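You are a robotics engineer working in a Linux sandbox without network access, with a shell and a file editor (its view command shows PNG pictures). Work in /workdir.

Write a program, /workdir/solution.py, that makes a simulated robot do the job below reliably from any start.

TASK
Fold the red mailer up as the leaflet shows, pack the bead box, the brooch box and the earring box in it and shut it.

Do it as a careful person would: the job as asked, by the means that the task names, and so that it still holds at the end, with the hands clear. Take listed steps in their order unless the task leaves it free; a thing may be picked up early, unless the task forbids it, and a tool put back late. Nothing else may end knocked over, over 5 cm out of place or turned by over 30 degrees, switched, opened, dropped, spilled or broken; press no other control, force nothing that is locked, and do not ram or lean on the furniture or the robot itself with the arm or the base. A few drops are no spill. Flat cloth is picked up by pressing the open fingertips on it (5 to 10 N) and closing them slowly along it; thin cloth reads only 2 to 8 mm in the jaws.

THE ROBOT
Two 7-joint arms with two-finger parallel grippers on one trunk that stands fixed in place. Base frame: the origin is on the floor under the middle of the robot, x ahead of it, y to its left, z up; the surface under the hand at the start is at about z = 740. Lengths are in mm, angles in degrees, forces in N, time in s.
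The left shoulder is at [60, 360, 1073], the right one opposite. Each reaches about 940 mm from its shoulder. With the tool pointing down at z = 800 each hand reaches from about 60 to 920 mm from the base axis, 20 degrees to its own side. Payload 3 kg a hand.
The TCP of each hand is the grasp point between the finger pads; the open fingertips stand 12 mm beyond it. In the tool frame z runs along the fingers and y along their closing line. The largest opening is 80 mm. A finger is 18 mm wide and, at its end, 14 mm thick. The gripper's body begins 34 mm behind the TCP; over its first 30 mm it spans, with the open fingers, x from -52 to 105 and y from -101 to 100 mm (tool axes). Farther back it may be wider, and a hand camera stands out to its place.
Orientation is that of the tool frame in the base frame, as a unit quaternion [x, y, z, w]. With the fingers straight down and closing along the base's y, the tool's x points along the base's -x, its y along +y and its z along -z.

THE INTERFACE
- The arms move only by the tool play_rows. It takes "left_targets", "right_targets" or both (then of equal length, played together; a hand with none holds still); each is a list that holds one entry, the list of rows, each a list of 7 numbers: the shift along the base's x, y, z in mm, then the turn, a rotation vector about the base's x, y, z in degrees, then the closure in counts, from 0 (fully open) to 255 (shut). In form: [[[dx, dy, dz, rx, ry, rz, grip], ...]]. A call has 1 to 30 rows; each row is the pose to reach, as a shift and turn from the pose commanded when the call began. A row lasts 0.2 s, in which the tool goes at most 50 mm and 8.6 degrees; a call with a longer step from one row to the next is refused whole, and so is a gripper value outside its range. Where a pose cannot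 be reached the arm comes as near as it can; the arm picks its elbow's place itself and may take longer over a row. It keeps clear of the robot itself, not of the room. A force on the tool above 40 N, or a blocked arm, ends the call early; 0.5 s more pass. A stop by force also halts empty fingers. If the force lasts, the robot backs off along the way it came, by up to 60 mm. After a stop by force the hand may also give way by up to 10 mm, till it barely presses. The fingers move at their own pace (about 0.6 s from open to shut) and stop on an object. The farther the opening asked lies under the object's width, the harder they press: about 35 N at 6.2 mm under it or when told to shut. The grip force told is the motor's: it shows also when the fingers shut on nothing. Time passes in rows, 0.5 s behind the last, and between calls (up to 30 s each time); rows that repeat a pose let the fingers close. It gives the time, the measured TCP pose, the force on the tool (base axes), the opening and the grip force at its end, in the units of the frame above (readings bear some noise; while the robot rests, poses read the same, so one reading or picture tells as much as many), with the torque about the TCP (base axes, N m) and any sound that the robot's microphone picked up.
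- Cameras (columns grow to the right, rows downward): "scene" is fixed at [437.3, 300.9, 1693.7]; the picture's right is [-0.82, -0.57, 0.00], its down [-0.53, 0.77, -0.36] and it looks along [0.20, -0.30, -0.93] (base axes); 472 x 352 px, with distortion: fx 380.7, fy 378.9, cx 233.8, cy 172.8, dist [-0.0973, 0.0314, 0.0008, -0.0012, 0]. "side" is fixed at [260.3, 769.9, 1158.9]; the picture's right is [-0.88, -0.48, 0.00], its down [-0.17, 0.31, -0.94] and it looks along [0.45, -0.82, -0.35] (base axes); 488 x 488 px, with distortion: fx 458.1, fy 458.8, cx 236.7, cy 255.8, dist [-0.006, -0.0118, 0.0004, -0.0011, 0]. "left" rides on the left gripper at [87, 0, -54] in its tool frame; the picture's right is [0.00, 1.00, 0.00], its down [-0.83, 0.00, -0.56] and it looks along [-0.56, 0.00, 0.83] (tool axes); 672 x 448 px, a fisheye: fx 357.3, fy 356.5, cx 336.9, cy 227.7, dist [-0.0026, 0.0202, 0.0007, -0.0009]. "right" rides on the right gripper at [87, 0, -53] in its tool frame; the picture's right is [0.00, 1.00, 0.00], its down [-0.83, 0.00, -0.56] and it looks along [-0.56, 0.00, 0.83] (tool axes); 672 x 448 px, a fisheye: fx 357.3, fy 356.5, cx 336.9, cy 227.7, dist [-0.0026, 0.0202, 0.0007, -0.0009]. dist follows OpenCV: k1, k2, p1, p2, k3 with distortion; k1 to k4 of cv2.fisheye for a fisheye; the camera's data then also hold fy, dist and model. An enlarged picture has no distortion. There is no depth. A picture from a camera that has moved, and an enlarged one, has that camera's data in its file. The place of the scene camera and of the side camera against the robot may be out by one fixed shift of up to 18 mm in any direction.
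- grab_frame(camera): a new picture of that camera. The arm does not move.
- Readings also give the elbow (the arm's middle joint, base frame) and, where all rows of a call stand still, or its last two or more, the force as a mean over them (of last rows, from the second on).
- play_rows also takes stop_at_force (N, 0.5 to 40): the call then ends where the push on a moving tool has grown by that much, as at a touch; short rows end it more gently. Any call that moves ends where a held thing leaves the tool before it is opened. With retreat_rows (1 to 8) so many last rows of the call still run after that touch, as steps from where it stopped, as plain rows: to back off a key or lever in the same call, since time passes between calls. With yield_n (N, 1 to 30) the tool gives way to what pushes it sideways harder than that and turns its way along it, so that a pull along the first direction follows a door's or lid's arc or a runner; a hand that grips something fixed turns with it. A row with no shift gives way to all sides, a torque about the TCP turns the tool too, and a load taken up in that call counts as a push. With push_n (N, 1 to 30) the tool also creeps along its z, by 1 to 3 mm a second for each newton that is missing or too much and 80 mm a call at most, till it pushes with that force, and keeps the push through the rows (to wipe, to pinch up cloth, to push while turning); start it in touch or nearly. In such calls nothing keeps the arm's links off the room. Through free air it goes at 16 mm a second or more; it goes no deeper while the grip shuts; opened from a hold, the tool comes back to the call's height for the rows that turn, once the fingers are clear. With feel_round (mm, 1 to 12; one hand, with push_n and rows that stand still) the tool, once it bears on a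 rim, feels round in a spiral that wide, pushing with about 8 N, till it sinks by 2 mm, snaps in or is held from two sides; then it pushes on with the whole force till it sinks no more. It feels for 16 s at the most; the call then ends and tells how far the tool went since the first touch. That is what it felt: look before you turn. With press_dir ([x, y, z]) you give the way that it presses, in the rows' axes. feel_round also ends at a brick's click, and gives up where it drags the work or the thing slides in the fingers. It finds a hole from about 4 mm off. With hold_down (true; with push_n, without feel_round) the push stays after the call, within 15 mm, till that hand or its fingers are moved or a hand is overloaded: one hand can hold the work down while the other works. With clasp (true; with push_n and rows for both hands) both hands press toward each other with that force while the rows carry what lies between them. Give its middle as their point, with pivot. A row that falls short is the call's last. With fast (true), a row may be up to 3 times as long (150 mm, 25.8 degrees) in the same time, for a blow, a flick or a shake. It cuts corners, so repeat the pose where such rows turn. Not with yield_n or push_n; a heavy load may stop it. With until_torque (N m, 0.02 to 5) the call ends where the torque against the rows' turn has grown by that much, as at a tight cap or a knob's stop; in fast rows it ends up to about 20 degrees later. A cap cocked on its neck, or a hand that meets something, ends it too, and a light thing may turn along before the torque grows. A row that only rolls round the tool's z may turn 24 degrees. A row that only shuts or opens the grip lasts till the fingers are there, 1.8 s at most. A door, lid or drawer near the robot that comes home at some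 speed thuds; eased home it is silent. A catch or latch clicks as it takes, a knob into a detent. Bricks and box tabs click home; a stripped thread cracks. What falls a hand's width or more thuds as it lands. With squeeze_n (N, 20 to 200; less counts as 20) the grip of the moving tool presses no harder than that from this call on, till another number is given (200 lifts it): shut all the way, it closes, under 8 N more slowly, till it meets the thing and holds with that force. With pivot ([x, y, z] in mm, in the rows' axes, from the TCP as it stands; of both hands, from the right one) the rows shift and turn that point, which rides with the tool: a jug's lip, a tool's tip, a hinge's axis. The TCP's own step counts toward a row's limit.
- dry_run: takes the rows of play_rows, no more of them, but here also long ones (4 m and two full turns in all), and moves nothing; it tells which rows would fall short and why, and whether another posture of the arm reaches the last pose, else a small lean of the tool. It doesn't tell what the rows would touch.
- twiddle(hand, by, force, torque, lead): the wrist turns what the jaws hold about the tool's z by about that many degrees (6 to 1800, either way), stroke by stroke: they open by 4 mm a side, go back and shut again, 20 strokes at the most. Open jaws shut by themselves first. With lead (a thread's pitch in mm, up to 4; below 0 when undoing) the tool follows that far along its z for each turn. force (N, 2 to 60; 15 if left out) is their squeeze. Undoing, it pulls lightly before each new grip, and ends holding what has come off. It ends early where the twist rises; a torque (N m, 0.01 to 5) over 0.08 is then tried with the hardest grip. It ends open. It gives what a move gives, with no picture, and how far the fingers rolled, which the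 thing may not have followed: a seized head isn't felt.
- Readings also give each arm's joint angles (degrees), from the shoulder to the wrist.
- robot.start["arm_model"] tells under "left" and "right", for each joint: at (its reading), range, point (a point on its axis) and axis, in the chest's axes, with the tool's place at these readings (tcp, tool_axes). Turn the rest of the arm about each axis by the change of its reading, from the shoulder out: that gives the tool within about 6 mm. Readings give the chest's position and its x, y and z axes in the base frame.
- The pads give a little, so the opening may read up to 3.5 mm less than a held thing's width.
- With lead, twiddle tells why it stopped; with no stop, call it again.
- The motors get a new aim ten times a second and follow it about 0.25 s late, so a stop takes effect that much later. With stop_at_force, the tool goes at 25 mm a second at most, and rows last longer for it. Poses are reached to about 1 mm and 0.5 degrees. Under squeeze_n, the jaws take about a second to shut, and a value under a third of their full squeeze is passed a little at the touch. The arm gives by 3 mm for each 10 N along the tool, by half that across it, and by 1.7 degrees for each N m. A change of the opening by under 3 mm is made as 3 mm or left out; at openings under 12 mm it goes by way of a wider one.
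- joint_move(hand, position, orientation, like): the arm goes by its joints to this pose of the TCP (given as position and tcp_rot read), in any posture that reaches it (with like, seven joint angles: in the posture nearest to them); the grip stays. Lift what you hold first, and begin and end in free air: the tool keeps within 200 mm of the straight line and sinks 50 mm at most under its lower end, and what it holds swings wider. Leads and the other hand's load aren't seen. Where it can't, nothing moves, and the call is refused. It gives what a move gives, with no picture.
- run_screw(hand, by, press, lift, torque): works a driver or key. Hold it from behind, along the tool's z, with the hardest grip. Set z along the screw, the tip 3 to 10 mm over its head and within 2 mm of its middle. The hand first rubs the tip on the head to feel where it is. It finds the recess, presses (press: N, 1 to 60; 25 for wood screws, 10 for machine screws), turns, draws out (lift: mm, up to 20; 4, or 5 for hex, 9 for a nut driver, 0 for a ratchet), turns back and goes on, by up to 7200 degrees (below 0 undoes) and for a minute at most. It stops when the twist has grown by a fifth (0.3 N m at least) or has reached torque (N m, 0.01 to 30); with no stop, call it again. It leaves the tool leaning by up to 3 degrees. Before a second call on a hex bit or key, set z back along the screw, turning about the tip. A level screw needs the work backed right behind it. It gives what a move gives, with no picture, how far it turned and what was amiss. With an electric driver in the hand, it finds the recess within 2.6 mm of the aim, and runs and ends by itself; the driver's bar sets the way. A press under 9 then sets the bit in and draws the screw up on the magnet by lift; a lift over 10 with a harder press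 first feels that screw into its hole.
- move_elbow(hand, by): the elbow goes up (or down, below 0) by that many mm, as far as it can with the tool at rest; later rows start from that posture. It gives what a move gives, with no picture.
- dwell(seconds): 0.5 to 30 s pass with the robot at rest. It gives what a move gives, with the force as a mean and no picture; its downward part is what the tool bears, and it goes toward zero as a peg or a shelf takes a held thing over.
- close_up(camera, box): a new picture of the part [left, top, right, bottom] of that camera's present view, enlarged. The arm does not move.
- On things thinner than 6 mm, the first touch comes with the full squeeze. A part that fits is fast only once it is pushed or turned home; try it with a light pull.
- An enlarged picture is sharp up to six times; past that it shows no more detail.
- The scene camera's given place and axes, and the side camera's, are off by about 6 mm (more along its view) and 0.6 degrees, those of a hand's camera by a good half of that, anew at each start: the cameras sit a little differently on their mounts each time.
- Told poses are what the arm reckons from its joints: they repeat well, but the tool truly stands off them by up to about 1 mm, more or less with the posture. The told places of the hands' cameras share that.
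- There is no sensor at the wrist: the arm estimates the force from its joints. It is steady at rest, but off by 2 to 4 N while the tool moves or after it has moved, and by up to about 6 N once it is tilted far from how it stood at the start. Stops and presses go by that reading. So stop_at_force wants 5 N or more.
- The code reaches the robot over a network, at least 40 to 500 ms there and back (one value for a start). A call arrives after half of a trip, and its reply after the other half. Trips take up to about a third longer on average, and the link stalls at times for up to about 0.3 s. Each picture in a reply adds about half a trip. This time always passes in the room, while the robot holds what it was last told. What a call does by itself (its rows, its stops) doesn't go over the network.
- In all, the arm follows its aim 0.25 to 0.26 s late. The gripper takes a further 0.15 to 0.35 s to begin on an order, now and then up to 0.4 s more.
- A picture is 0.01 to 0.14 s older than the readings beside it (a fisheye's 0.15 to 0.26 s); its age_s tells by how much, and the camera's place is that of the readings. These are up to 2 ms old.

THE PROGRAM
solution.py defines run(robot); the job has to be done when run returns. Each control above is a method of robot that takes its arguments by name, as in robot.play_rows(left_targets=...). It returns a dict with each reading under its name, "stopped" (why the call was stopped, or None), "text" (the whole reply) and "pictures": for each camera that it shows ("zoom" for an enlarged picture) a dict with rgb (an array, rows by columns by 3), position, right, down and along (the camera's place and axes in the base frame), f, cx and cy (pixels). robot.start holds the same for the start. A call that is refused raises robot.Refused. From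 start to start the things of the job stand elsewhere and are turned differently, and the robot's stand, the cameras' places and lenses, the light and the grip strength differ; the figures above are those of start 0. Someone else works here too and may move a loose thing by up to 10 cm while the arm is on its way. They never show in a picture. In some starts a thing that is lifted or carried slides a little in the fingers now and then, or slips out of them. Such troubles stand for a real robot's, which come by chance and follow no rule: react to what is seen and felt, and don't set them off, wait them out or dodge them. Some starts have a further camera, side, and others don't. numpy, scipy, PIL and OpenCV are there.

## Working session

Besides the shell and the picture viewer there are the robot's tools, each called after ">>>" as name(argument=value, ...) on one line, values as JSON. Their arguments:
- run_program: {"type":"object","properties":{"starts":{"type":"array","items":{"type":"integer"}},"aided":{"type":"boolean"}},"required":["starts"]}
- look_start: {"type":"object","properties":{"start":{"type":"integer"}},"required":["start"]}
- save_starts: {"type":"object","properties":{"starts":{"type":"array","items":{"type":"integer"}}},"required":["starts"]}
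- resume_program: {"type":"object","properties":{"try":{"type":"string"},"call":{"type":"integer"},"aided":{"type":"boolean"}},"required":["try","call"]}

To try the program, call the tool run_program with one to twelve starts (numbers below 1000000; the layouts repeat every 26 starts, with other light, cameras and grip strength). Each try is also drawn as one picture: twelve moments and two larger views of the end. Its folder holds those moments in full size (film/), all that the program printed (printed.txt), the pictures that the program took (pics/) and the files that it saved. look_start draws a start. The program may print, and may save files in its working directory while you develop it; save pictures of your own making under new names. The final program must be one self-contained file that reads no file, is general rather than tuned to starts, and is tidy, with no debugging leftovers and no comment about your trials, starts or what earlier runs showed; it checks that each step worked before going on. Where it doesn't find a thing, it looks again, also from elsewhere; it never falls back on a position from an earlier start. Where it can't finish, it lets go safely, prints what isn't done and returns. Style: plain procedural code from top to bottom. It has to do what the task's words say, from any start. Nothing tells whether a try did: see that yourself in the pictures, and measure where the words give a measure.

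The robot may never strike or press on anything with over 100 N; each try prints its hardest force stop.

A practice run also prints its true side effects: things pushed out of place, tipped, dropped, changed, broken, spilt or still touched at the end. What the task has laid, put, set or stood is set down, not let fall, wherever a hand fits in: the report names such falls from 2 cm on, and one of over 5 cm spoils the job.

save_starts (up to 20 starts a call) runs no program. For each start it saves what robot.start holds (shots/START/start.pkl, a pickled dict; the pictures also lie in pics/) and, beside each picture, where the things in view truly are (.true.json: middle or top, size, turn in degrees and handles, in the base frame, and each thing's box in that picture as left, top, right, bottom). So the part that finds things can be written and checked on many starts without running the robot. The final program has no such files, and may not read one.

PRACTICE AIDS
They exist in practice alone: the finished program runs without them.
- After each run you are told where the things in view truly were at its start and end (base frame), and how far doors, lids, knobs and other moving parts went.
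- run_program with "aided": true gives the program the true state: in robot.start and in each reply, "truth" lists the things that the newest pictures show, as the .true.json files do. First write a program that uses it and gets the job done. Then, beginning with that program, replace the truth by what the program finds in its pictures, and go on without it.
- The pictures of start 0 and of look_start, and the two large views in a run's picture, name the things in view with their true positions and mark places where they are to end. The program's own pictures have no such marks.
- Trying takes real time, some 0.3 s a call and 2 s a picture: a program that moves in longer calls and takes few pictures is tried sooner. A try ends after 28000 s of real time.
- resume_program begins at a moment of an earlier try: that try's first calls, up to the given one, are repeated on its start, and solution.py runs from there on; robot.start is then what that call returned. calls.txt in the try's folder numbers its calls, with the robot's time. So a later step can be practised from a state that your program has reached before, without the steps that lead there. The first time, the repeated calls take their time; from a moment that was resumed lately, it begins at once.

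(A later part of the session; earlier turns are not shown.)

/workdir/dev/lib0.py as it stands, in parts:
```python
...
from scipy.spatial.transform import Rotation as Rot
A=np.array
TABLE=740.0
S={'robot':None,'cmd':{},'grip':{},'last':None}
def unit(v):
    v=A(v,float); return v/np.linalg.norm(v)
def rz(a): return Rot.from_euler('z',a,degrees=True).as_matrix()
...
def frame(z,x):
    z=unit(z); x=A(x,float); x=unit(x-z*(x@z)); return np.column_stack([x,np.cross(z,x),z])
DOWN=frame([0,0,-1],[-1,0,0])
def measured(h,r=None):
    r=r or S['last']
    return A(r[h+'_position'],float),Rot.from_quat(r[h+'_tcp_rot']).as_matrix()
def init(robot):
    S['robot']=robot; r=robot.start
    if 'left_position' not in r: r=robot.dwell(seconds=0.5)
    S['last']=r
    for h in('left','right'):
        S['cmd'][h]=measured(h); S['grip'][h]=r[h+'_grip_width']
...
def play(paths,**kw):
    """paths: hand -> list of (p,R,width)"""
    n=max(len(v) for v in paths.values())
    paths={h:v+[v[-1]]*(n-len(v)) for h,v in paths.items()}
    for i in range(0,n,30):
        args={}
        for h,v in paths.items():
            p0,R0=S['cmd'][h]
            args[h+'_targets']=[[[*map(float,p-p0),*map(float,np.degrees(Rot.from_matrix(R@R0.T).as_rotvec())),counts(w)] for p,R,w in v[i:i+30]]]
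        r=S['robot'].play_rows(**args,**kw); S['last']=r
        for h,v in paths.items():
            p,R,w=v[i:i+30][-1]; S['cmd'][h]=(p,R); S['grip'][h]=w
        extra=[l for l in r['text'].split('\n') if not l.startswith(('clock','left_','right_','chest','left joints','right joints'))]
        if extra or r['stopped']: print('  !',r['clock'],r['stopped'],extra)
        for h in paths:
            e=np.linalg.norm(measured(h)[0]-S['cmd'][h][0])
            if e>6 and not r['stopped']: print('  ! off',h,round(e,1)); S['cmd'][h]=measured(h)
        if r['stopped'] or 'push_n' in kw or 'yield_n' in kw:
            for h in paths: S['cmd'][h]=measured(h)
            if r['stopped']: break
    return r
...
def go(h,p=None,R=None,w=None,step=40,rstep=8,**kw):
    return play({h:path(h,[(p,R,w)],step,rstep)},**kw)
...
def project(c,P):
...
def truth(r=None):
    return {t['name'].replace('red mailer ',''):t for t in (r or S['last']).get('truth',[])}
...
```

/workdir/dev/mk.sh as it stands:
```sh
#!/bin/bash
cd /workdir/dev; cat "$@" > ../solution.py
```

View /workdir/v/a.png

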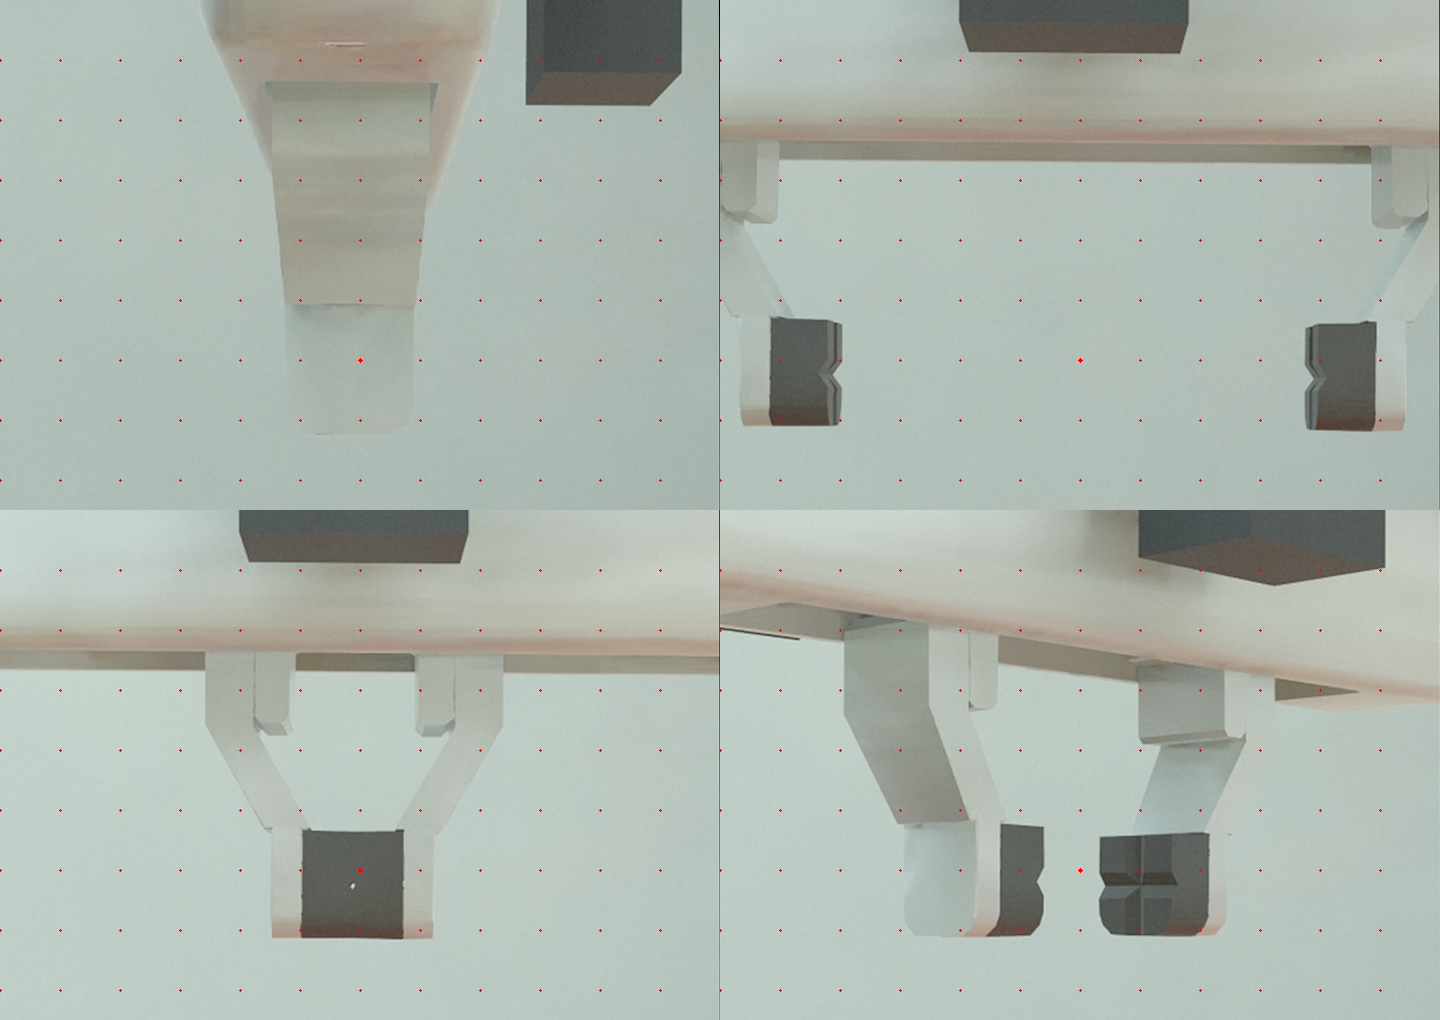

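```bash
cd /workdir/dev; cat > lib1.py <<'E'
M={}
def set_mailer(c,yaw): M['c']=A([c[0],c[1],TABLE]); M['R']=rz(yaw)
def mailer_truth(r=None):
    m=truth(r)['red mailer']; set_mailer(m['centre'],m['yaw'])
def W(p): return M['c']+M['R']@A(p,float)
def Minv(p): return M['R'].T@(A(p,float)-M['c'])
def tip(p,z,x,off=(0,0,12)):
    """TCP pose that puts the tool point off at p (mailer frame)"""
    R=M['R']@frame(z,x); return W(p)-R@A(off,float),R
SH={'front wall':'F','back wall':'B','lid':'lid','tuck flap':'tuck'}
for s,S_ in(('left','L'),('right','R')):
    for n,k in(('front ear','fe'),('back ear','be'),('outer wall','o'),('wall top','t'),('inner wall','i'),('lid wing','w')): SH[s+' '+n]=S_+k
def st(tag='',r=None,hands=('left','right')):
    r=r or S['last']; T=truth(r); o=f"{tag:10s} t{r['clock']:.0f} "
    for h in hands:
        p,R=measured(h,r)
        o+=f"{h[0]}:{np.round(Minv(p+R[:,2]*12),1).tolist()} F{np.round(M['R'].T@A(r[h+'_ft_force']),1).tolist()} w{r[h+'_grip_width']:.0f} "
    if 'red mailer' in T:
        m=T['red mailer']; o+=f"| M{np.round(Minv(m['centre']),0).astype(int).tolist()} y{m['yaw']:.0f} t{m['tilt']} "
    o+=' '.join(f"{k}={T[n]['now']:.0f}" for n,k in SH.items() if n in T and abs(T[n]['now'])>0.6)
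    print(o)
def snap(cam='scene',p=(0,0,30),rad=170):
    robot=S['robot']; c=S['cams'][cam] if cam in('scene','side') else robot.grab_frame(camera=cam)['pictures'][cam]
    q=W(p); x,y=project(c,q)[0]; d=c['f']*rad/np.linalg.norm(q-c['position']); H,Wd=c['rgb'].shape[:2]
    r=robot.close_up(camera=cam,box=[int(max(0,x-d)),int(max(0,y-d)),int(min(Wd,x+d)),int(min(H,y+d))])
    S['last']={**S['last'],'truth':r.get('truth',[])}
    return r
def cams(robot):
    S['cams']={k:robot.grab_frame(camera=k)['pictures'][k] for k in('scene','side')}
def touch(h,d,f=6,step=3):
    p,R=S['cmd'][h]
    return go(h,p+A(d,float),step=step,stop_at_force=f)
E
cat > e2.py <<'E'
def run(robot):
    init(robot); mailer_truth(robot.start); cams(robot); snap()
    s,c=np.sin(np.radians(25)),np.cos(np.radians(25))
    go('left',[560,150,950],rz(-90)@DOWN,0)
    go('right',*tip([50,-135,100],[0,0,-1],[1,0,0]),0)
    go('left',*tip([-60,20,100],[s,0,-c],[-1,0,0]),0)
    go('left',*tip([-60,20,15],[s,0,-c],[-1,0,0]),0)
    touch('left',[0,0,-20],10); st('hold')
    robot.dwell(seconds=0.5)
    go('right',*tip([50,-135,8],[0,0,-1],[1,0,0]))
    touch('right',[0,0,-12],6); st('table')
    z0=Minv(measured('right')[0])[2]-12
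    go('right',*tip([50,-135,z0+0.5],[0,0,-1],[1,0,0])); st('')
    for v in (-131,-130,-129,-128,-127.5,-127):
        go('right',*tip([50,v,z0+0.5],[0,0,-1],[1,0,0])); st('push')
    for a in (3,6,10,15,20,30,40):
        r=63-1.5
        go('right',*tip([50,-51.5-14-r*np.cos(np.radians(a)),z0+0.5+r*np.sin(np.radians(a))],[0,0,-1],[1,0,0]),step=3); st(f'arc{a}')
    snap('side');snap()
E
./mk.sh lib0.py lib1.py e2.py
```

```text
(no output)
```

>>> run_program(starts=[9], aided=true)

```text
start 9: the program ran to its end; ended at 31 s after 27 calls; force stops 0; side effects: order box is still touched; picture: runs/006_start9/film.png
truly, at the start (base frame, mm): red mailer middle [593.0, -130.0, 741.0], turned -87.0 degrees; bead box middle [564.0, 173.0, 754.0], turned 173.0 degrees; red mailer inside top [597.0, -130.0, 743.0], turned -87.0 degrees; brooch box middle [580.0, 250.0, 754.0], turned 168.0 degrees; earring box middle [596.0, 326.0, 754.0], turned 164.0 degrees; red mailer right back ear middle [680.0, -234.0, 741.0], turned to 0.0 degrees (shut 90.0, open 0.0); red mailer right outer wall middle [599.0, -250.0, 741.0], turned to -0.0 degrees (shut 90.0, open 0.0); red mailer back wall middle [677.0, -126.0, 741.0], turned to -0.0 degrees (shut 90.0, open 0.0); red mailer right wall top middle [601.0, -285.0, 741.0], turned to -0.0 degrees (shut 90.0, open 0.0); red mailer right inner wall middle [603.0, -319.0, 741.0], turned to -0.0 degrees (shut 90.0, open 0.0); red mailer right lid wing middle [762.0, -222.0, 741.0], turned to 0.0 degrees (shut 90.0, open 0.0); red mailer right front ear middle [517.0, -242.0, 741.0], turned to -0.0 degrees (shut 90.0, open 0.0); red mailer lid middle [758.0, -122.0, 741.0], turned to -0.0 degrees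 (shut 90.0, open 0.0); red mailer front wall middle [511.0, -134.0, 741.0], turned to 0.0 degrees (shut 90.0, open 0.0); red mailer left back ear middle [670.0, -19.0, 741.0], turned to 0.0 degrees (shut 90.0, open 0.0); red mailer left outer wall middle [588.0, -10.0, 741.0], turned to -0.0 degrees (shut 90.0, open 0.0)
truly, at the end (base frame, mm): red mailer middle [595.0, -131.0, 741.0], turned -87.0 degrees; bead box middle [564.0, 173.0, 754.0], turned 173.0 degrees; red mailer inside top [599.0, -131.0, 743.0], turned -87.0 degrees; brooch box middle [580.0, 250.0, 754.0], turned 168.0 degrees; earring box middle [596.0, 326.0, 754.0], turned 164.0 degrees; red mailer left outer wall middle [589.0, -11.0, 742.0], turned to 0.0 degrees (shut 90.0, open 0.0); red mailer front wall middle [512.0, -135.0, 742.0], turned to 0.0 degrees (shut 90.0, open 0.0); red mailer left back ear middle [671.0, -20.0, 742.0], turned to 0.0 degrees (shut 90.0, open 0.0); red mailer right front ear middle [518.0, -242.0, 742.0], turned to 0.0 degrees (shut 90.0, open 0.0); red mailer left wall top middle [588.0, 24.0, 742.0], turned to -0.0 degrees (shut 90.0, open 0.0); red mailer back wall middle [678.0, -127.0, 741.0], turned to 0.0 degrees (shut 90.0, open 0.0); red mailer left front ear middle [509.0, -27.0, 742.0], turned to 0.0 degrees (shut 90.0, open 0.0); red mailer left inner wall middle [586.0, 58.0, 742.0], turned to -0.0 degrees (shut 90.0, open 0.0); red mailer right outer wall middle [600.0, -251.0, 742.0], turned to 0.0 degrees (shut 90.0, open 0.0); red mailer left lid wing middle [754.0, -24.0, 741.0], turned to 0.0 degrees (shut 90.0, open 0.0); red mailer lid middle [759.0, -123.0, 741.0], turned to 0.0 degrees (shut 90.0, open 0.0)
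truly, parts that move: red mailer right back ear turns from 90 (shut) to 0 (open) degrees: 0 at the start, 0 to 0 on the way, 0 at the end; red mailer right outer wall turns from 90 (shut) to 0 (open) degrees: -0 at the start, -0 to -0 on the way, 0 at the end; red mailer back wall turns from 90 (shut) to 0 (open) degrees: -0 at the start, -0 to -0 on the way, 0 at the end; red mailer right wall top turns from 90 (shut) to 0 (open) degrees: -0 at the start, -0 to -0 on the way, -0 at the end; red mailer right inner wall turns from 90 (shut) to 0 (open) degrees: -0 at the start, -0 to -0 on the way, -0 at the end; red mailer right lid wing turns from 90 (shut) to 0 (open) degrees: 0 at the start, 0 to 0 on the way, 0 at the end; red mailer right front ear turns from 90 (shut) to 0 (open) degrees: -0 at the start, -0 to -0 on the way, 0 at the end; red mailer lid turns from 90 (shut) to 0 (open) degrees: -0 at the start, -0 to -0 on the way, 0 at the end
t ["stopped in row 6 (left hand): the force on the tool changed by as much as was asked; the commanded pose now lies on the row's line, as far along as the tool got"]
hold       t12 l:[-59.3, 20.3, 6.5] F[-1.1, 0.4, 0.0] w0 r:[50.3, -135.2, 100.2] F[-1.8, 1.8, 0.2] w0 | M[0, 1, 1] y-87 t0 
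  ! 16.3 stopped in row 4 (right hand): the force on the tool changed by as much as was asked; the commanded pose now lies on the row's line, as far along as the tool got ["stopped in row 4 (right hand): the force on the tool changed by as much as was asked; the commanded pose now lies on the row's line, as far along as the tool got"]
table      t16 l:[-59.1, 20.4, 6.5] F[-0.2, -1.1, -0.3] w0 r:[50.8, -135.5, 0.6] F[-0.1, 0.0, 0.1] w0 | M[1, 1, 1] y-87 t0 
           t17 l:[-59.1, 20.4, 6.5] F[-0.4, -1.0, -0.1] w0 r:[49.2, -134.8, 0.6] F[0.1, -0.4, -0.2] w0 | M[1, 1, 1] y-87 t0 
push       t18 l:[-59.1, 20.3, 6.5] F[0.0, -1.0, -0.3] w0 r:[49.5, -131.3, 0.3] F[-0.4, -1.0, -0.5] w0 | M[1, 1, 1] y-87 t0 
push       t19 l:[-59.1, 20.3, 6.5] F[-0.1, -1.3, 0.2] w0 r:[49.5, -130.4, 0.6] F[-0.6, -0.8, -1.0] w0 | M[1, 1, 1] y-87 t0 
push       t20 l:[-59.1, 20.4, 6.5] F[-0.1, -1.2, 0.0] w0 r:[49.2, -129.3, 0.6] F[-0.5, -1.2, -0.9] w0 | M[1, 1, 1] y-87 t0 
push       t21 l:[-59.1, 20.4, 6.5] F[-0.1, -1.0, 0.0] w0 r:[49.9, -127.9, 0.7] F[-0.7, -1.1, -0.7] w0 | M[1, 1, 1] y-87 t0 
push       t22 l:[-59.1, 20.4, 6.5] F[-0.2, -1.1, 0.0] w0 r:[49.8, -127.9, 0.8] F[-0.8, -1.1, -0.5] w0 | M[1, 1, 1] y-87 t0 
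push       t22 l:[-59.1, 20.4, 6.5] F[-0.2, -1.1, 0.0] w0 r:[49.5, -126.9, 0.7] F[-0.6, -1.0, -0.7] w0 | M[1, 1, 1] y-87 t0 
arc3       t24 l:[-59.2, 20.3, 6.5] F[-0.4, -1.3, 0.1] w0 r:[49.3, -127.1, 3.7] F[-0.1, 0.6, -1.7] w0 | M[1, 2, 1] y-87 t0 
arc6       t25 l:[-59.1, 20.4, 6.5] F[-0.5, -1.4, 0.1] w0 r:[49.3, -127.0, 7.0] F[0.6, 0.4, -1.7] w0 | M[1, 2, 1] y-87 t0 
arc10      t26 l:[-59.1, 20.4, 6.5] F[-0.3, -1.2, 0.0] w0 r:[49.2, -126.0, 11.4] F[0.4, 0.8, -2.1] w0 | M[1, 2, 1] y-87 t0 
arc15      t27 l:[-59.1, 20.4, 6.5] F[-0.1, -0.9, -0.4] w0 r:[49.2, -124.4, 16.6] F[-0.6, 1.0, -2.0] w0 | M[1, 2, 1] y-87 t0 
arc20      t28 l:[-59.1, 20.4, 6.5] F[-0.2, -0.9, -0.3] w0 r:[49.5, -123.2, 22.0] F[-0.5, 0.8, -1.8] w0 | M[1, 2, 1] y-87 t0 
arc30      t29 l:[-59.1, 20.4, 6.5] F[-0.6, -1.1, 0.0] w0 r:[49.2, -118.8, 31.5] F[-0.3, 0.1, -2.3] w0 | M[1, 2, 1] y-87 t0 
arc40      t31 l:[-59.1, 20.3, 6.5] F[0.1, -0.9, -0.3] w0 r:[49.4, -113.0, 40.7] F[-0.4, 0.0, -2.2] w0 | M[1, 2, 1] y-87 t0
```

```bash
cd /workdir/dev; python3 - <<'E'
s=open('lib0.py').read()
s=s.replace("""        if extra or r['stopped']: print('  !',r['clock'],r['stopped'],extra)
""","""        if extra and 'as much as was asked' not in extra[0]: print('  !',r['clock'],' '.join(extra)[:260])
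""")
open('lib0.py','w').write(s)
E
cat > e2.py <<'E'
def run(robot):
    init(robot); mailer_truth(robot.start); cams(robot); snap()
    s,c=np.sin(np.radians(25)),np.cos(np.radians(25))
    go('left',[560,150,950],rz(-90)@DOWN,0)
    go('right',*tip([50,-135,100],[0,0,-1],[1,0,0]),0)
    go('left',*tip([-50,20,100],[s,0,-c],[-1,0,0]),0)
    go('left',*tip([-50,20,15],[s,0,-c],[-1,0,0]),0)
    touch('left',[0,0,-20],6); go('left',S['cmd']['left'][0]-[0,0,6]);st('hold')
    go('right',*tip([30,-135,8],[0,0,-1],[1,0,0]))
    touch('right',[0,0,-12],6); st('table')
    z0=Minv(measured('right')[0])[2]-12
    for v in (-131,-129,-128,-127,-126.5):
        go('right',*tip([30,v,z0+0.2],[0,0,-1],[1,0,0])); st('push')
    for a in (2,4,7,10,15,20,30,40):
        r=63-2
        go('right',*tip([30,-51.5-14-r*np.cos(np.radians(a)),z0+0.2+r*np.sin(np.radians(a))],[0,0,-1],[1,0,0]),step=3); st(f'arc{a}')
    snap('side');snap()
E
./mk.sh lib0.py lib1.py e2.py
```

```text
(no output)
```

>>> run_program(starts=[9], aided=true)

```text
start 9: the program ran to its end; ended at 30 s after 26 calls; force stops 0; side effects: order box is still touched; picture: runs/007_start9/film.png
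truly, at the start (base frame, mm): red mailer middle [593.0, -130.0, 741.0], turned -87.0 degrees; bead box middle [564.0, 173.0, 754.0], turned 173.0 degrees; red mailer inside top [597.0, -130.0, 743.0], turned -87.0 degrees; brooch box middle [580.0, 250.0, 754.0], turned 168.0 degrees; earring box middle [596.0, 326.0, 754.0], turned 164.0 degrees; red mailer right back ear middle [680.0, -234.0, 741.0], turned to 0.0 degrees (shut 90.0, open 0.0); red mailer right outer wall middle [599.0, -250.0, 741.0], turned to -0.0 degrees (shut 90.0, open 0.0); red mailer back wall middle [677.0, -126.0, 741.0], turned to -0.0 degrees (shut 90.0, open 0.0); red mailer right wall top middle [601.0, -285.0, 741.0], turned to -0.0 degrees (shut 90.0, open 0.0); red mailer right inner wall middle [603.0, -319.0, 741.0], turned to -0.0 degrees (shut 90.0, open 0.0); red mailer right lid wing middle [762.0, -222.0, 741.0], turned to 0.0 degrees (shut 90.0, open 0.0); red mailer right front ear middle [517.0, -242.0, 741.0], turned to -0.0 degrees (shut 90.0, open 0.0); red mailer lid middle [758.0, -122.0, 741.0], turned to -0.0 degrees (shut 90.0, open 0.0); red mailer front wall middle [511.0, -134.0, 741.0], turned to 0.0 degrees (shut 90.0, open 0.0); red mailer left back ear middle [670.0, -19.0, 741.0], turned to 0.0 degrees (shut 90.0, open 0.0); red mailer left outer wall middle [588.0, -10.0, 741.0], turned to -0.0 degrees (shut 90.0, open 0.0)
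truly, at the end (base frame, mm): red mailer middle [594.0, -131.0, 741.0], turned -87.0 degrees; bead box middle [564.0, 173.0, 754.0], turned 173.0 degrees; red mailer inside top [598.0, -131.0, 743.0], turned -87.0 degrees; brooch box middle [580.0, 250.0, 754.0], turned 168.0 degrees; earring box middle [596.0, 326.0, 754.0], turned 164.0 degrees; red mailer front wall middle [512.0, -135.0, 742.0], turned to 0.0 degrees (shut 90.0, open 0.0); red mailer left outer wall middle [589.0, -11.0, 742.0], turned to 0.0 degrees (shut 90.0, open 0.0); red mailer left back ear middle [671.0, -20.0, 742.0], turned to 0.0 degrees (shut 90.0, open 0.0); red mailer back wall middle [677.0, -127.0, 741.0], turned to 0.0 degrees (shut 90.0, open 0.0); red mailer right front ear middle [518.0, -242.0, 742.0], turned to -0.0 degrees (shut 90.0, open 0.0); red mailer left wall top middle [587.0, 24.0, 742.0], turned to -0.0 degrees (shut 90.0, open 0.0); red mailer left front ear middle [508.0, -27.0, 742.0], turned to 0.0 degrees (shut 90.0, open 0.0); red mailer left inner wall middle [585.0, 58.0, 742.0], turned to -0.0 degrees (shut 90.0, open 0.0); red mailer left lid wing middle [754.0, -23.0, 741.0], turned to 0.0 degrees (shut 90.0, open 0.0); red mailer right outer wall middle [600.0, -251.0, 742.0], turned to 0.0 degrees (shut 90.0, open 0.0); red mailer lid middle [759.0, -123.0, 741.0], turned to 0.0 degrees (shut 90.0, open 0.0)
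truly, parts that move: red mailer right back ear turns from 90 (shut) to 0 (open) degrees: 0 at the start, 0 to 0 on the way, 0 at the end; red mailer right outer wall turns from 90 (shut) to 0 (open) degrees: -0 at the start, -0 to -0 on the way, 0 at the end; red mailer back wall turns from 90 (shut) to 0 (open) degrees: -0 at the start, -0 to -0 on the way, 0 at the end; red mailer right wall top turns from 90 (shut) to 0 (open) degrees: -0 at the start, -0 to -0 on the way, -0 at the end; red mailer right inner wall turns from 90 (shut) to 0 (open) degrees: -0 at the start, -0 to -0 on the way, -0 at the end; red mailer right lid wing turns from 90 (shut) to 0 (open) degrees: 0 at the start, 0 to 0 on the way, 0 at the end; red mailer right front ear turns from 90 (shut) to 0 (open) degrees: -0 at the start, -0 to -0 on the way, -0 at the end; red mailer lid turns from 90 (shut) to 0 (open) degrees: -0 at the start, -0 to -0 on the way, 0 at the end
hold       t13 l:[-49.5, 20.7, 6.4] F[-2.2, -3.6, 11.5] w0 r:[50.3, -135.2, 100.5] F[-1.9, 2.1, 0.2] w0 | M[1, 1, 1] y-87 t0 
table      t16 l:[-49.6, 20.8, 6.7] F[-0.6, -0.5, 0.6] w0 r:[30.9, -135.1, 0.7] F[-1.3, 0.1, 0.6] w0 | M[1, 1, 1] y-87 t0 
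push       t16 l:[-49.4, 20.8, 6.7] F[-0.2, -0.3, 0.1] w0 r:[29.2, -130.6, 0.8] F[-0.6, -1.9, -0.6] w0 | M[1, 1, 1] y-87 t0 
push       t17 l:[-49.4, 20.8, 6.7] F[-0.2, -0.8, 0.6] w0 r:[29.8, -128.7, 0.5] F[-1.3, -2.2, -0.3] w0 | M[1, 1, 1] y-87 t0 
push       t18 l:[-49.4, 20.8, 6.7] F[-0.1, -0.8, 0.8] w0 r:[29.3, -127.8, 0.7] F[-1.5, -2.1, -0.2] w0 | M[1, 1, 1] y-87 t0 
push       t19 l:[-49.4, 20.8, 6.7] F[-0.1, -0.8, 0.7] w0 r:[28.9, -126.8, 0.7] F[-1.2, -1.5, -0.1] w0 | M[1, 1, 1] y-87 t0 
push       t20 l:[-49.4, 20.8, 6.7] F[-0.1, -0.7, 0.6] w0 r:[28.9, -126.8, 0.7] F[-1.1, -1.5, -0.1] w0 | M[1, 1, 1] y-87 t0 
arc2       t21 l:[-49.4, 20.8, 6.7] F[-0.1, -0.5, 0.3] w0 r:[29.1, -126.8, 2.5] F[-0.6, -1.0, -1.4] w0 | M[1, 1, 1] y-87 t0 
arc4       t22 l:[-49.5, 20.8, 6.7] F[-0.0, -0.4, 0.2] w0 r:[29.2, -126.9, 4.5] F[-0.6, -0.9, -1.7] w0 | M[1, 1, 1] y-87 t0 
arc7       t23 l:[-49.5, 20.8, 6.7] F[-0.3, -0.6, 0.8] w0 r:[29.3, -125.9, 8.3] F[-0.3, 0.1, -1.9] w0 | M[1, 1, 1] y-87 t0 
arc10      t24 l:[-49.5, 20.8, 6.7] F[-0.5, -1.0, 0.9] w0 r:[29.2, -126.0, 11.1] F[-0.8, 0.3, -2.3] w0 | M[1, 1, 1] y-87 t0 
arc15      t25 l:[-49.5, 20.8, 6.7] F[-0.2, -0.4, 0.2] w0 r:[29.2, -124.9, 15.5] F[-1.0, 0.6, -2.5] w0 | M[1, 1, 1] y-87 t0 
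arc20      t26 l:[-49.5, 20.8, 6.7] F[-0.3, -0.7, 0.7] w0 r:[28.9, -123.0, 21.6] F[-1.4, 0.9, -2.3] w0 | M[1, 1, 1] y-87 t0 
arc30      t28 l:[-49.5, 20.8, 6.7] F[-0.3, -0.7, 0.4] w0 r:[29.5, -117.9, 30.9] F[-1.9, -0.1, -2.0] w0 | M[1, 1, 1] y-87 t0 
arc40      t29 l:[-49.5, 20.9, 6.7] F[-0.3, -0.5, 0.4] w0 r:[29.1, -112.1, 39.7] F[-2.7, 0.4, -2.0] w0 | M[1, 1, 1] y-87 t0
```

```bash
cd /workdir/dev; cat >> lib1.py <<'E'
def press(h,n=12,rows=6):
    p,R=S['cmd'][h]
    return play({h:[(p,R,S['grip'][h])]*rows},push_n=n,hold_down=True)
E
cat > e2.py <<'E'
def run(robot):
    init(robot); mailer_truth(robot.start); cams(robot); snap()
    s,c=np.sin(np.radians(20)),np.cos(np.radians(20))
    go('left',[560,150,950],rz(-90)@DOWN,0)
    go('right',*tip([50,-135,100],[0,0,-1],[1,0,0]),0)
    go('right',*tip([30,-135,8],[0,0,-1],[1,0,0]))
    touch('right',[0,0,-12],6); st('table')
    z0=Minv(measured('right')[0])[2]-12
    go('left',*tip([-50,20,100],[s,0,-c],[-1,0,0]),0)
    go('left',*tip([-50,20,9],[s,0,-c],[-1,0,0]),0)
    press('left',15);st('hold')
    for v in (-131,-129,-128,-127,-126):
        go('right',*tip([30,v,z0],[0,0,-1],[1,0,0])); st('push')
    for a in (2,4,7,10,15,20,30,40):
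        r=63-2.5
        go('right',*tip([30,-51.5-14-r*np.cos(np.radians(a)),z0+r*np.sin(np.radians(a))],[0,0,-1],[1,0,0]),step=3); st(f'arc{a}')
    snap('side');snap()
E
./mk.sh lib0.py lib1.py e2.py
```

```text
(no output)
```

>>> run_program(starts=[9], aided=true)

```text
start 9: the program ran to its end; ended at 29 s after 25 calls; force stops 0; side effects: order box is still touched; picture: runs/008_start9/film.png
truly, at the start (base frame, mm): red mailer middle [593.0, -130.0, 741.0], turned -87.0 degrees; bead box middle [564.0, 173.0, 754.0], turned 173.0 degrees; red mailer inside top [597.0, -130.0, 743.0], turned -87.0 degrees; brooch box middle [580.0, 250.0, 754.0], turned 168.0 degrees; earring box middle [596.0, 326.0, 754.0], turned 164.0 degrees; red mailer right back ear middle [680.0, -234.0, 741.0], turned to 0.0 degrees (shut 90.0, open 0.0); red mailer right outer wall middle [599.0, -250.0, 741.0], turned to -0.0 degrees (shut 90.0, open 0.0); red mailer back wall middle [677.0, -126.0, 741.0], turned to -0.0 degrees (shut 90.0, open 0.0); red mailer right wall top middle [601.0, -285.0, 741.0], turned to -0.0 degrees (shut 90.0, open 0.0); red mailer right inner wall middle [603.0, -319.0, 741.0], turned to -0.0 degrees (shut 90.0, open 0.0); red mailer right lid wing middle [762.0, -222.0, 741.0], turned to 0.0 degrees (shut 90.0, open 0.0); red mailer right front ear middle [517.0, -242.0, 741.0], turned to -0.0 degrees (shut 90.0, open 0.0); red mailer lid middle [758.0, -122.0, 741.0], turned to -0.0 degrees (shut 90.0, open 0.0); red mailer front wall middle [511.0, -134.0, 741.0], turned to 0.0 degrees (shut 90.0, open 0.0); red mailer left back ear middle [670.0, -19.0, 741.0], turned to 0.0 degrees (shut 90.0, open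 0.0); red mailer left outer wall middle [588.0, -10.0, 741.0], turned to -0.0 degrees (shut 90.0, open 0.0)
truly, at the end (base frame, mm): red mailer middle [595.0, -132.0, 741.0], turned -87.0 degrees; bead box middle [564.0, 173.0, 754.0], turned 173.0 degrees; red mailer inside top [599.0, -132.0, 743.0], turned -87.0 degrees; brooch box middle [580.0, 250.0, 754.0], turned 168.0 degrees; earring box middle [596.0, 326.0, 754.0], turned 164.0 degrees; red mailer front wall middle [513.0, -136.0, 742.0], turned to 0.0 degrees (shut 90.0, open 0.0); red mailer left outer wall middle [589.0, -12.0, 741.0], turned to 0.0 degrees (shut 90.0, open 0.0); red mailer back wall middle [678.0, -128.0, 741.0], turned to 0.0 degrees (shut 90.0, open 0.0); red mailer left back ear middle [672.0, -21.0, 742.0], turned to 0.0 degrees (shut 90.0, open 0.0); red mailer right front ear middle [519.0, -243.0, 742.0], turned to -0.0 degrees (shut 90.0, open 0.0); red mailer left wall top middle [588.0, 23.0, 742.0], turned to -0.0 degrees (shut 90.0, open 0.0); red mailer left front ear middle [509.0, -28.0, 742.0], turned to 0.0 degrees (shut 90.0, open 0.0); red mailer left inner wall middle [586.0, 57.0, 742.0], turned to -0.0 degrees (shut 90.0, open 0.0); red mailer right outer wall middle [601.0, -252.0, 742.0], turned to 0.0 degrees (shut 90.0, open 0.0); red mailer left lid wing middle [755.0, -24.0, 741.0], turned to 0.0 degrees (shut 90.0, open 0.0); red mailer lid middle [760.0, -124.0, 742.0], turned to -0.0 degrees (shut 90.0, open 0.0)
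truly, parts that move: red mailer right back ear turns from 90 (shut) to 0 (open) degrees: 0 at the start, 0 to 0 on the way, 0 at the end; red mailer right outer wall turns from 90 (shut) to 0 (open) degrees: -0 at the start, -0 to -0 on the way, 0 at the end; red mailer back wall turns from 90 (shut) to 0 (open) degrees: -0 at the start, -0 to -0 on the way, 0 at the end; red mailer right wall top turns from 90 (shut) to 0 (open) degrees: -0 at the start, -0 to -0 on the way, -0 at the end; red mailer right inner wall turns from 90 (shut) to 0 (open) degrees: -0 at the start, -0 to -0 on the way, -0 at the end; red mailer right lid wing turns from 90 (shut) to 0 (open) degrees: 0 at the start, 0 to 0 on the way, 0 at the end; red mailer right front ear turns from 90 (shut) to 0 (open) degrees: -0 at the start, -0 to -0 on the way, -0 at the end; red mailer lid turns from 90 (shut) to 0 (open) degrees: -0 at the start, -0 to -0 on the way, -0 at the end
table      t10 l:[-280.9, -18.4, 197.8] F[-0.2, -0.3, -0.2] w0 r:[30.1, -134.7, 0.6] F[-0.6, 1.0, 0.9] w0 | M[0, 0, 1] y-87 t0 
hold       t15 l:[-46.0, 21.1, 5.8] F[-4.8, -4.9, 13.3] w0 r:[30.1, -134.9, 0.8] F[-1.2, 1.0, 0.0] w0 | M[2, 2, 1] y-87 t0 
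push       t16 l:[-46.0, 21.1, 5.8] F[-4.5, -4.7, 12.7] w0 r:[30.5, -131.8, 0.9] F[-0.4, -0.5, -0.6] w0 | M[2, 2, 1] y-87 t0 
push       t17 l:[-45.9, 21.2, 5.8] F[-5.3, -5.1, 14.6] w0 r:[30.4, -130.0, 1.0] F[-1.1, -0.6, -0.2] w0 | M[2, 2, 1] y-87 t0 
push       t18 l:[-45.9, 21.2, 5.8] F[-5.1, -5.4, 14.8] w0 r:[29.8, -128.9, 0.8] F[-0.8, -0.8, -0.4] w0 | M[2, 2, 1] y-87 t0 
push       t18 l:[-45.9, 21.2, 5.8] F[-5.2, -5.3, 15.0] w0 r:[30.3, -127.7, 0.9] F[-1.2, -0.7, -0.7] w0 | M[2, 2, 1] y-87 t0 
push       t19 l:[-45.9, 21.3, 5.8] F[-4.8, -5.0, 14.4] w0 r:[30.0, -126.9, 0.7] F[-0.5, -0.8, 0.7] w0 | M[2, 2, 1] y-87 t0 
arc2       t20 l:[-45.8, 21.3, 5.8] F[-4.9, -5.0, 14.4] w0 r:[29.7, -127.1, 2.8] F[-0.9, -0.1, -1.0] w0 | M[2, 2, 1] y-87 t0 
arc4       t21 l:[-45.8, 21.3, 5.8] F[-4.6, -4.9, 14.4] w0 r:[29.3, -126.4, 4.9] F[-0.0, -0.2, -1.6] w0 | M[2, 2, 1] y-87 t0 
arc7       t22 l:[-45.8, 21.3, 5.8] F[-4.9, -5.1, 14.9] w0 r:[30.5, -126.3, 8.2] F[-0.9, 0.4, -1.3] w0 | M[2, 2, 1] y-87 t0 
arc10      t23 l:[-45.8, 21.4, 5.8] F[-4.6, -4.7, 14.3] w0 r:[29.8, -125.6, 11.3] F[-0.8, 0.9, -1.7] w0 | M[2, 2, 1] y-87 t0 
arc15      t24 l:[-45.7, 21.4, 5.8] F[-4.3, -4.3, 13.8] w0 r:[30.4, -124.7, 16.2] F[-0.8, 0.4, -2.1] w0 | M[2, 2, 1] y-87 t0 
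arc20      t25 l:[-45.7, 21.4, 5.8] F[-4.5, -4.6, 14.3] w0 r:[30.2, -122.9, 21.8] F[-0.8, 0.1, -2.0] w0 | M[2, 2, 1] y-87 t0 
arc30      t27 l:[-45.7, 21.4, 5.8] F[-4.2, -4.5, 14.1] w0 r:[29.8, -118.8, 30.8] F[-1.3, 0.4, -1.8] w0 | M[2, 2, 1] y-87 t0 
arc40      t28 l:[-45.6, 21.5, 5.8] F[-4.5, -4.7, 14.6] w0 r:[29.9, -112.2, 39.6] F[-1.5, 0.5, -1.4] w0 | M[2, 2, 1] y-87 t0
```

```bash
cd /workdir/dev; cat > e2.py <<'E'
def run(robot):
    init(robot); mailer_truth(robot.start); cams(robot); snap()
    s,c=np.sin(np.radians(20)),np.cos(np.radians(20))
    go('left',[560,150,950],rz(-90)@DOWN,0)
    go('right',*tip([50,-135,100],[0,0,-1],[1,0,0]),0)
    go('right',*tip([30,-135,8],[0,0,-1],[1,0,0]))
    touch('right',[0,0,-12],6); st('table')
    z0=Minv(measured('right')[0])[2]-12-0.3
    go('left',*tip([-50,20,100],[s,0,-c],[-1,0,0]),0)
    go('left',*tip([-50,20,9],[s,0,-c],[-1,0,0]),0)
    press('left',15);st('hold')
    for v in np.arange(-128,-115,1.0):
        r=go('right',*tip([30,v,z0],[0,0,-1],[1,0,0])); st(f'push{v}',hands=['right'])
        if (M['R'].T@A(r['right_ft_force']))[1]<-7: break
    for a in (2,4,7,10,15,20,30,40):
        r=63
        go('right',*tip([30,v+r-r*np.cos(np.radians(a)),z0+r*np.sin(np.radians(a))],[0,0,-1],[1,0,0]),step=3); st(f'arc{a}',hands=['right'])
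    snap('side');snap()
E
./mk.sh lib0.py lib1.py e2.py
```

```text
(no output)
```

>>> run_program(starts=[9], aided=true)

```text
start 9: the program ran to its end; ended at 35 s after 33 calls; force stops 1, the hardest at 40 N; side effects: order box is still touched; picture: runs/009_start9/film.png
truly, at the start (base frame, mm): red mailer middle [593.0, -130.0, 741.0], turned -87.0 degrees; bead box middle [564.0, 173.0, 754.0], turned 173.0 degrees; red mailer inside top [597.0, -130.0, 743.0], turned -87.0 degrees; brooch box middle [580.0, 250.0, 754.0], turned 168.0 degrees; earring box middle [596.0, 326.0, 754.0], turned 164.0 degrees; red mailer right back ear middle [680.0, -234.0, 741.0], turned to 0.0 degrees (shut 90.0, open 0.0); red mailer right outer wall middle [599.0, -250.0, 741.0], turned to -0.0 degrees (shut 90.0, open 0.0); red mailer back wall middle [677.0, -126.0, 741.0], turned to -0.0 degrees (shut 90.0, open 0.0); red mailer right wall top middle [601.0, -285.0, 741.0], turned to -0.0 degrees (shut 90.0, open 0.0); red mailer right inner wall middle [603.0, -319.0, 741.0], turned to -0.0 degrees (shut 90.0, open 0.0); red mailer right lid wing middle [762.0, -222.0, 741.0], turned to 0.0 degrees (shut 90.0, open 0.0); red mailer right front ear middle [517.0, -242.0, 741.0], turned to -0.0 degrees (shut 90.0, open 0.0); red mailer lid middle [758.0, -122.0, 741.0], turned to -0.0 degrees (shut 90.0, open 0.0); red mailer front wall middle [511.0, -134.0, 741.0], turned to 0.0 degrees (shut 90.0, open 0.0); red mailer left back ear middle [670.0, -19.0, 741.0], turned to 0.0 degrees (shut 90.0, open 0.0); red mailer left outer wall middle [588.0, -10.0, 741.0], turned to -0.0 degrees (shut 90.0, open 0.0)
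truly, at the end (base frame, mm): red mailer middle [605.0, -129.0, 741.0], turned -87.0 degrees; bead box middle [564.0, 173.0, 754.0], turned 173.0 degrees; red mailer inside top [609.0, -129.0, 743.0], turned -87.0 degrees; brooch box middle [580.0, 250.0, 754.0], turned 168.0 degrees; earring box middle [596.0, 326.0, 754.0], turned 164.0 degrees; red mailer front wall middle [522.0, -134.0, 741.0], turned to 0.0 degrees (shut 90.0, open 0.0); red mailer left outer wall middle [598.0, -9.0, 742.0], turned to 0.0 degrees (shut 90.0, open 0.0); red mailer back wall middle [688.0, -124.0, 741.0], turned to 0.0 degrees (shut 90.0, open 0.0); red mailer left back ear middle [680.0, -17.0, 742.0], turned to 0.0 degrees (shut 90.0, open 0.0); red mailer right front ear middle [529.0, -241.0, 742.0], turned to 0.0 degrees (shut 90.0, open 0.0); red mailer left wall top middle [596.0, 26.0, 742.0], turned to -0.0 degrees (shut 90.0, open 0.0); red mailer left front ear middle [517.0, -26.0, 742.0], turned to 0.0 degrees (shut 90.0, open 0.0); red mailer left inner wall middle [594.0, 59.0, 742.0], turned to -0.0 degrees (shut 90.0, open 0.0); red mailer right outer wall middle [611.0, -249.0, 742.0], turned to 0.0 degrees (shut 90.0, open 0.0); red mailer left lid wing middle [763.0, -20.0, 742.0], turned to 0.0 degrees (shut 90.0, open 0.0); red mailer lid middle [769.0, -120.0, 741.0], turned to -0.0 degrees (shut 90.0, open 0.0)
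truly, parts that move: red mailer right back ear turns from 90 (shut) to 0 (open) degrees: 0 at the start, 0 to 0 on the way, 0 at the end; red mailer right outer wall turns from 90 (shut) to 0 (open) degrees: -0 at the start, -0 to -0 on the way, 0 at the end; red mailer back wall turns from 90 (shut) to 0 (open) degrees: -0 at the start, -0 to -0 on the way, 0 at the end; red mailer right wall top turns from 90 (shut) to 0 (open) degrees: -0 at the start, -0 to -0 on the way, -0 at the end; red mailer right inner wall turns from 90 (shut) to 0 (open) degrees: -0 at the start, -0 to -0 on the way, -0 at the end; red mailer right lid wing turns from 90 (shut) to 0 (open) degrees: 0 at the start, 0 to 0 on the way, 0 at the end; red mailer right front ear turns from 90 (shut) to 0 (open) degrees: -0 at the start, -0 to -0 on the way, 0 at the end; red mailer lid turns from 90 (shut) to 0 (open) degrees: -0 at the start, -0.1 to -0 on the way, -0 at the end
27.0, 0.6] F[-0.1, -1.0, -0.4] w0 | M[0, 0, 1] y-87 t0 
  ! 16.9 stops so far: 1, the hardest at 40 N
push-126.0 t17 r:[30.0, -125.6, 0.7] F[-0.4, -0.9, -0.6] w0 | M[0, 2, 2] y-87 t0 
  ! 17.8 stops so far: 1, the hardest at 40 N
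push-125.0 t18 r:[30.1, -124.7, 0.7] F[-0.1, -1.4, -0.7] w0 | M[0, 3, 1] y-87 t0 
  ! 18.6 stops so far: 1, the hardest at 40 N
push-124.0 t19 r:[29.5, -123.7, 0.5] F[0.3, -1.6, -1.0] w0 | M[0, 4, 2] y-87 t0 
  ! 19.5 stops so far: 1, the hardest at 40 N
push-123.0 t20 r:[29.5, -122.8, 0.4] F[0.4, -1.8, -1.2] w0 | M[0, 5, 2] y-87 t0 
  ! 20.4 stops so far: 1, the hardest at 40 N
push-122.0 t20 r:[30.1, -121.7, 0.7] F[-0.2, -2.0, -1.4] w0 | M[0, 6, 2] y-87 t0 
  ! 21.3 stops so far: 1, the hardest at 40 N
push-121.0 t21 r:[29.7, -120.6, 0.6] F[-0.0, -2.1, -1.3] w0 | M[0, 7, 2] y-87 t0 
  ! 22.1 stops so far: 1, the hardest at 40 N
push-120.0 t22 r:[29.4, -119.9, 0.6] F[-0.1, -2.0, -1.3] w0 | M[0, 8, 2] y-87 t0 
  ! 23.0 stops so far: 1, the hardest at 40 N
push-119.0 t23 r:[29.1, -119.1, 0.4] F[0.2, -1.8, -1.2] w0 | M[-1, 8, 2] y-87 t0 
  ! 24.0 stops so far: 1, the hardest at 40 N
push-118.0 t24 r:[29.9, -117.7, 0.6] F[-0.2, -2.1, -1.3] w0 | M[0, 10, 2] y-87 t0 
  ! 24.9 stops so far: 1, the hardest at 40 N
push-117.0 t25 r:[29.7, -116.5, 0.6] F[-0.4, -2.6, -0.6] w0 | M[0, 11, 2] y-87 t0 
  ! 25.8 stops so far: 1, the hardest at 40 N
push-116.0 t26 r:[29.3, -115.7, 0.4] F[-0.0, -2.0, -1.2] w0 | M[0, 12, 1] y-87 t0 
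  ! 26.6 stops so far: 1, the hardest at 40 N
arc2       t27 r:[29.3, -115.9, 2.6] F[-0.1, -1.0, -2.3] w0 | M[0, 12, 1] y-87 t0 
  ! 27.5 stops so far: 1, the hardest at 40 N
arc4       t28 r:[29.3, -115.8, 4.5] F[-0.0, -0.3, -2.9] w0 | M[0, 12, 2] y-87 t0 
  ! 28.6 stops so far: 1, the hardest at 40 N
arc7       t29 r:[29.5, -115.9, 7.8] F[-0.5, 0.4, -2.7] w0 | M[0, 12, 1] y-87 t0 
  ! 29.6 stops so far: 1, the hardest at 40 N
arc10      t30 r:[28.9, -114.9, 11.2] F[-0.3, -0.5, -3.4] w0 | M[0, 12, 1] y-87 t0 
  ! 30.7 stops so far: 1, the hardest at 40 N
arc15      t31 r:[29.3, -113.5, 16.1] F[-0.5, -0.3, -2.8] w0 | M[0, 12, 2] y-87 t0 
  ! 31.8 stops so far: 1, the hardest at 40 N
arc20      t32 r:[29.3, -112.4, 21.6] F[-0.5, -1.1, -2.8] w0 | M[0, 12, 1] y-87 t0 
  ! 33.3 stops so far: 1, the hardest at 40 N
arc30      t33 r:[29.7, -107.6, 32.2] F[-0.8, 0.1, -2.1] w0 | M[0, 12, 1] y-87 t0 
  ! 34.7 stops so far: 1, the hardest at 40 N
arc40      t35 r:[29.6, -101.5, 40.9] F[-0.4, -0.3, -1.1] w0 | M[0, 12, 1] y-87 t0
```

```bash
cd /workdir; head -8 runs/009_start9/printed.txt | cut -c1-420; sed -n 8,16p runs/009_start9/calls.txt
```

```text
table      t10 l:[-281.2, -18.1, 197.9] F[-0.4, -0.3, -0.2] w0 r:[30.2, -135.4, 0.5] F[-0.8, 1.3, 0.6] w0 | M[0, 0, 1] y-87 t0 
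  ! 14.2 stops so far: 1, the hardest at 40 N stopped in row 2 (left hand): the force on the tool passed its limit at 40 N (the readings are from after the stop); the commanded pose is now the measured one
hold       t14 l:[-48.7, 20.2, 6.0] F[-0.7, -0.5, -1.0] w0 r:[30.2, -135.4, 0.5] F[-0.2, 0.6, 0.1] w0 | M[0, 0, 2] y-87 t0 
  ! 15.1 stops so far: 1, the hardest at 40 N
push-128.0 t15 r:[30.0, -127.9, 0.5] F[-0.7, -0.1, -0.6] w0 | M[0, 0, 1] y-87 t0 
  ! 16.0 stops so far: 1, the hardest at 40 N
push-127.0 t16 r:[29.7, -127.0, 0.6] F[-0.1, -1.0, -0.4] w0 | M[0, 0, 1] y-87 t0 
  ! 16.9 stops so far: 1, the hardest at 40 N
8 11.9 s play_rows
9 13.2 s play_rows
10 14.2 s play_rows
11 15.1 s play_rows
12 16.0 s play_rows
13 16.9 s play_rows
14 17.8 s play_rows
15 18.6 s play_rows
16 19.5 s play_rows
```

```bash
cd /workdir/dev; python3 - <<'E'
s=open('lib0.py').read()
s=s.replace("A=np.array\n","A=np.array\ndef log(*a):\n    with open('log.txt','a') as f: print(*a,file=f)\n")
s=s.replace("print('  !","log('  !").replace("'right joints'))","'right joints','stops so far'))")
open('lib0.py','w').write(s)
s=open('lib1.py').read()
s=s.replace("    print(o)","    log(o)")
open('lib1.py','w').write(s)
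E
cat > last.sh <<'E'
#!/bin/bash
d=$(ls -d /workdir/runs/* | tail -1); echo $d; cat $d/log.txt | cut -c1-${1:-260}
E
chmod +x last.sh
cat > e2.py <<'E'
def run(robot):
    init(robot); mailer_truth(robot.start); cams(robot); snap()
    s,c=np.sin(np.radians(20)),np.cos(np.radians(20))
    go('left',[560,150,950],rz(-90)@DOWN,0)
    go('right',*tip([50,-135,100],[0,0,-1],[1,0,0]),0)
    go('right',*tip([30,-135,5],[0,0,-1],[1,0,0]))
    z0=0.2
    go('right',*tip([30,-135,z0],[0,0,-1],[1,0,0]),step=1.5)
    go('left',*tip([-50,20,100],[s,0,-c],[-1,0,0]),0)
    go('left',*tip([-50,20,10],[s,0,-c],[-1,0,0]),0)
    go('left',*tip([-50,20,-1],[s,0,-c],[-1,0,0]),0,step=1.5)
    st('hold')
    for v in np.arange(-128,-115,1.0):
        r=go('right',*tip([30,v,z0],[0,0,-1],[1,0,0])); st(f'push{v}',hands=['right'])
        if (M['R'].T@A(r['right_ft_force']))[1]<-7: break
    for a in (2,4,7,10,15,20,30,40):
        r=63
        go('right',*tip([30,v+r-r*np.cos(np.radians(a)),z0+r*np.sin(np.radians(a))],[0,0,-1],[1,0,0]),step=3); st(f'arc{a}',hands=['right'])
    snap('side');snap()
E
./mk.sh lib0.py lib1.py e2.py
```

```text
(no output)
```

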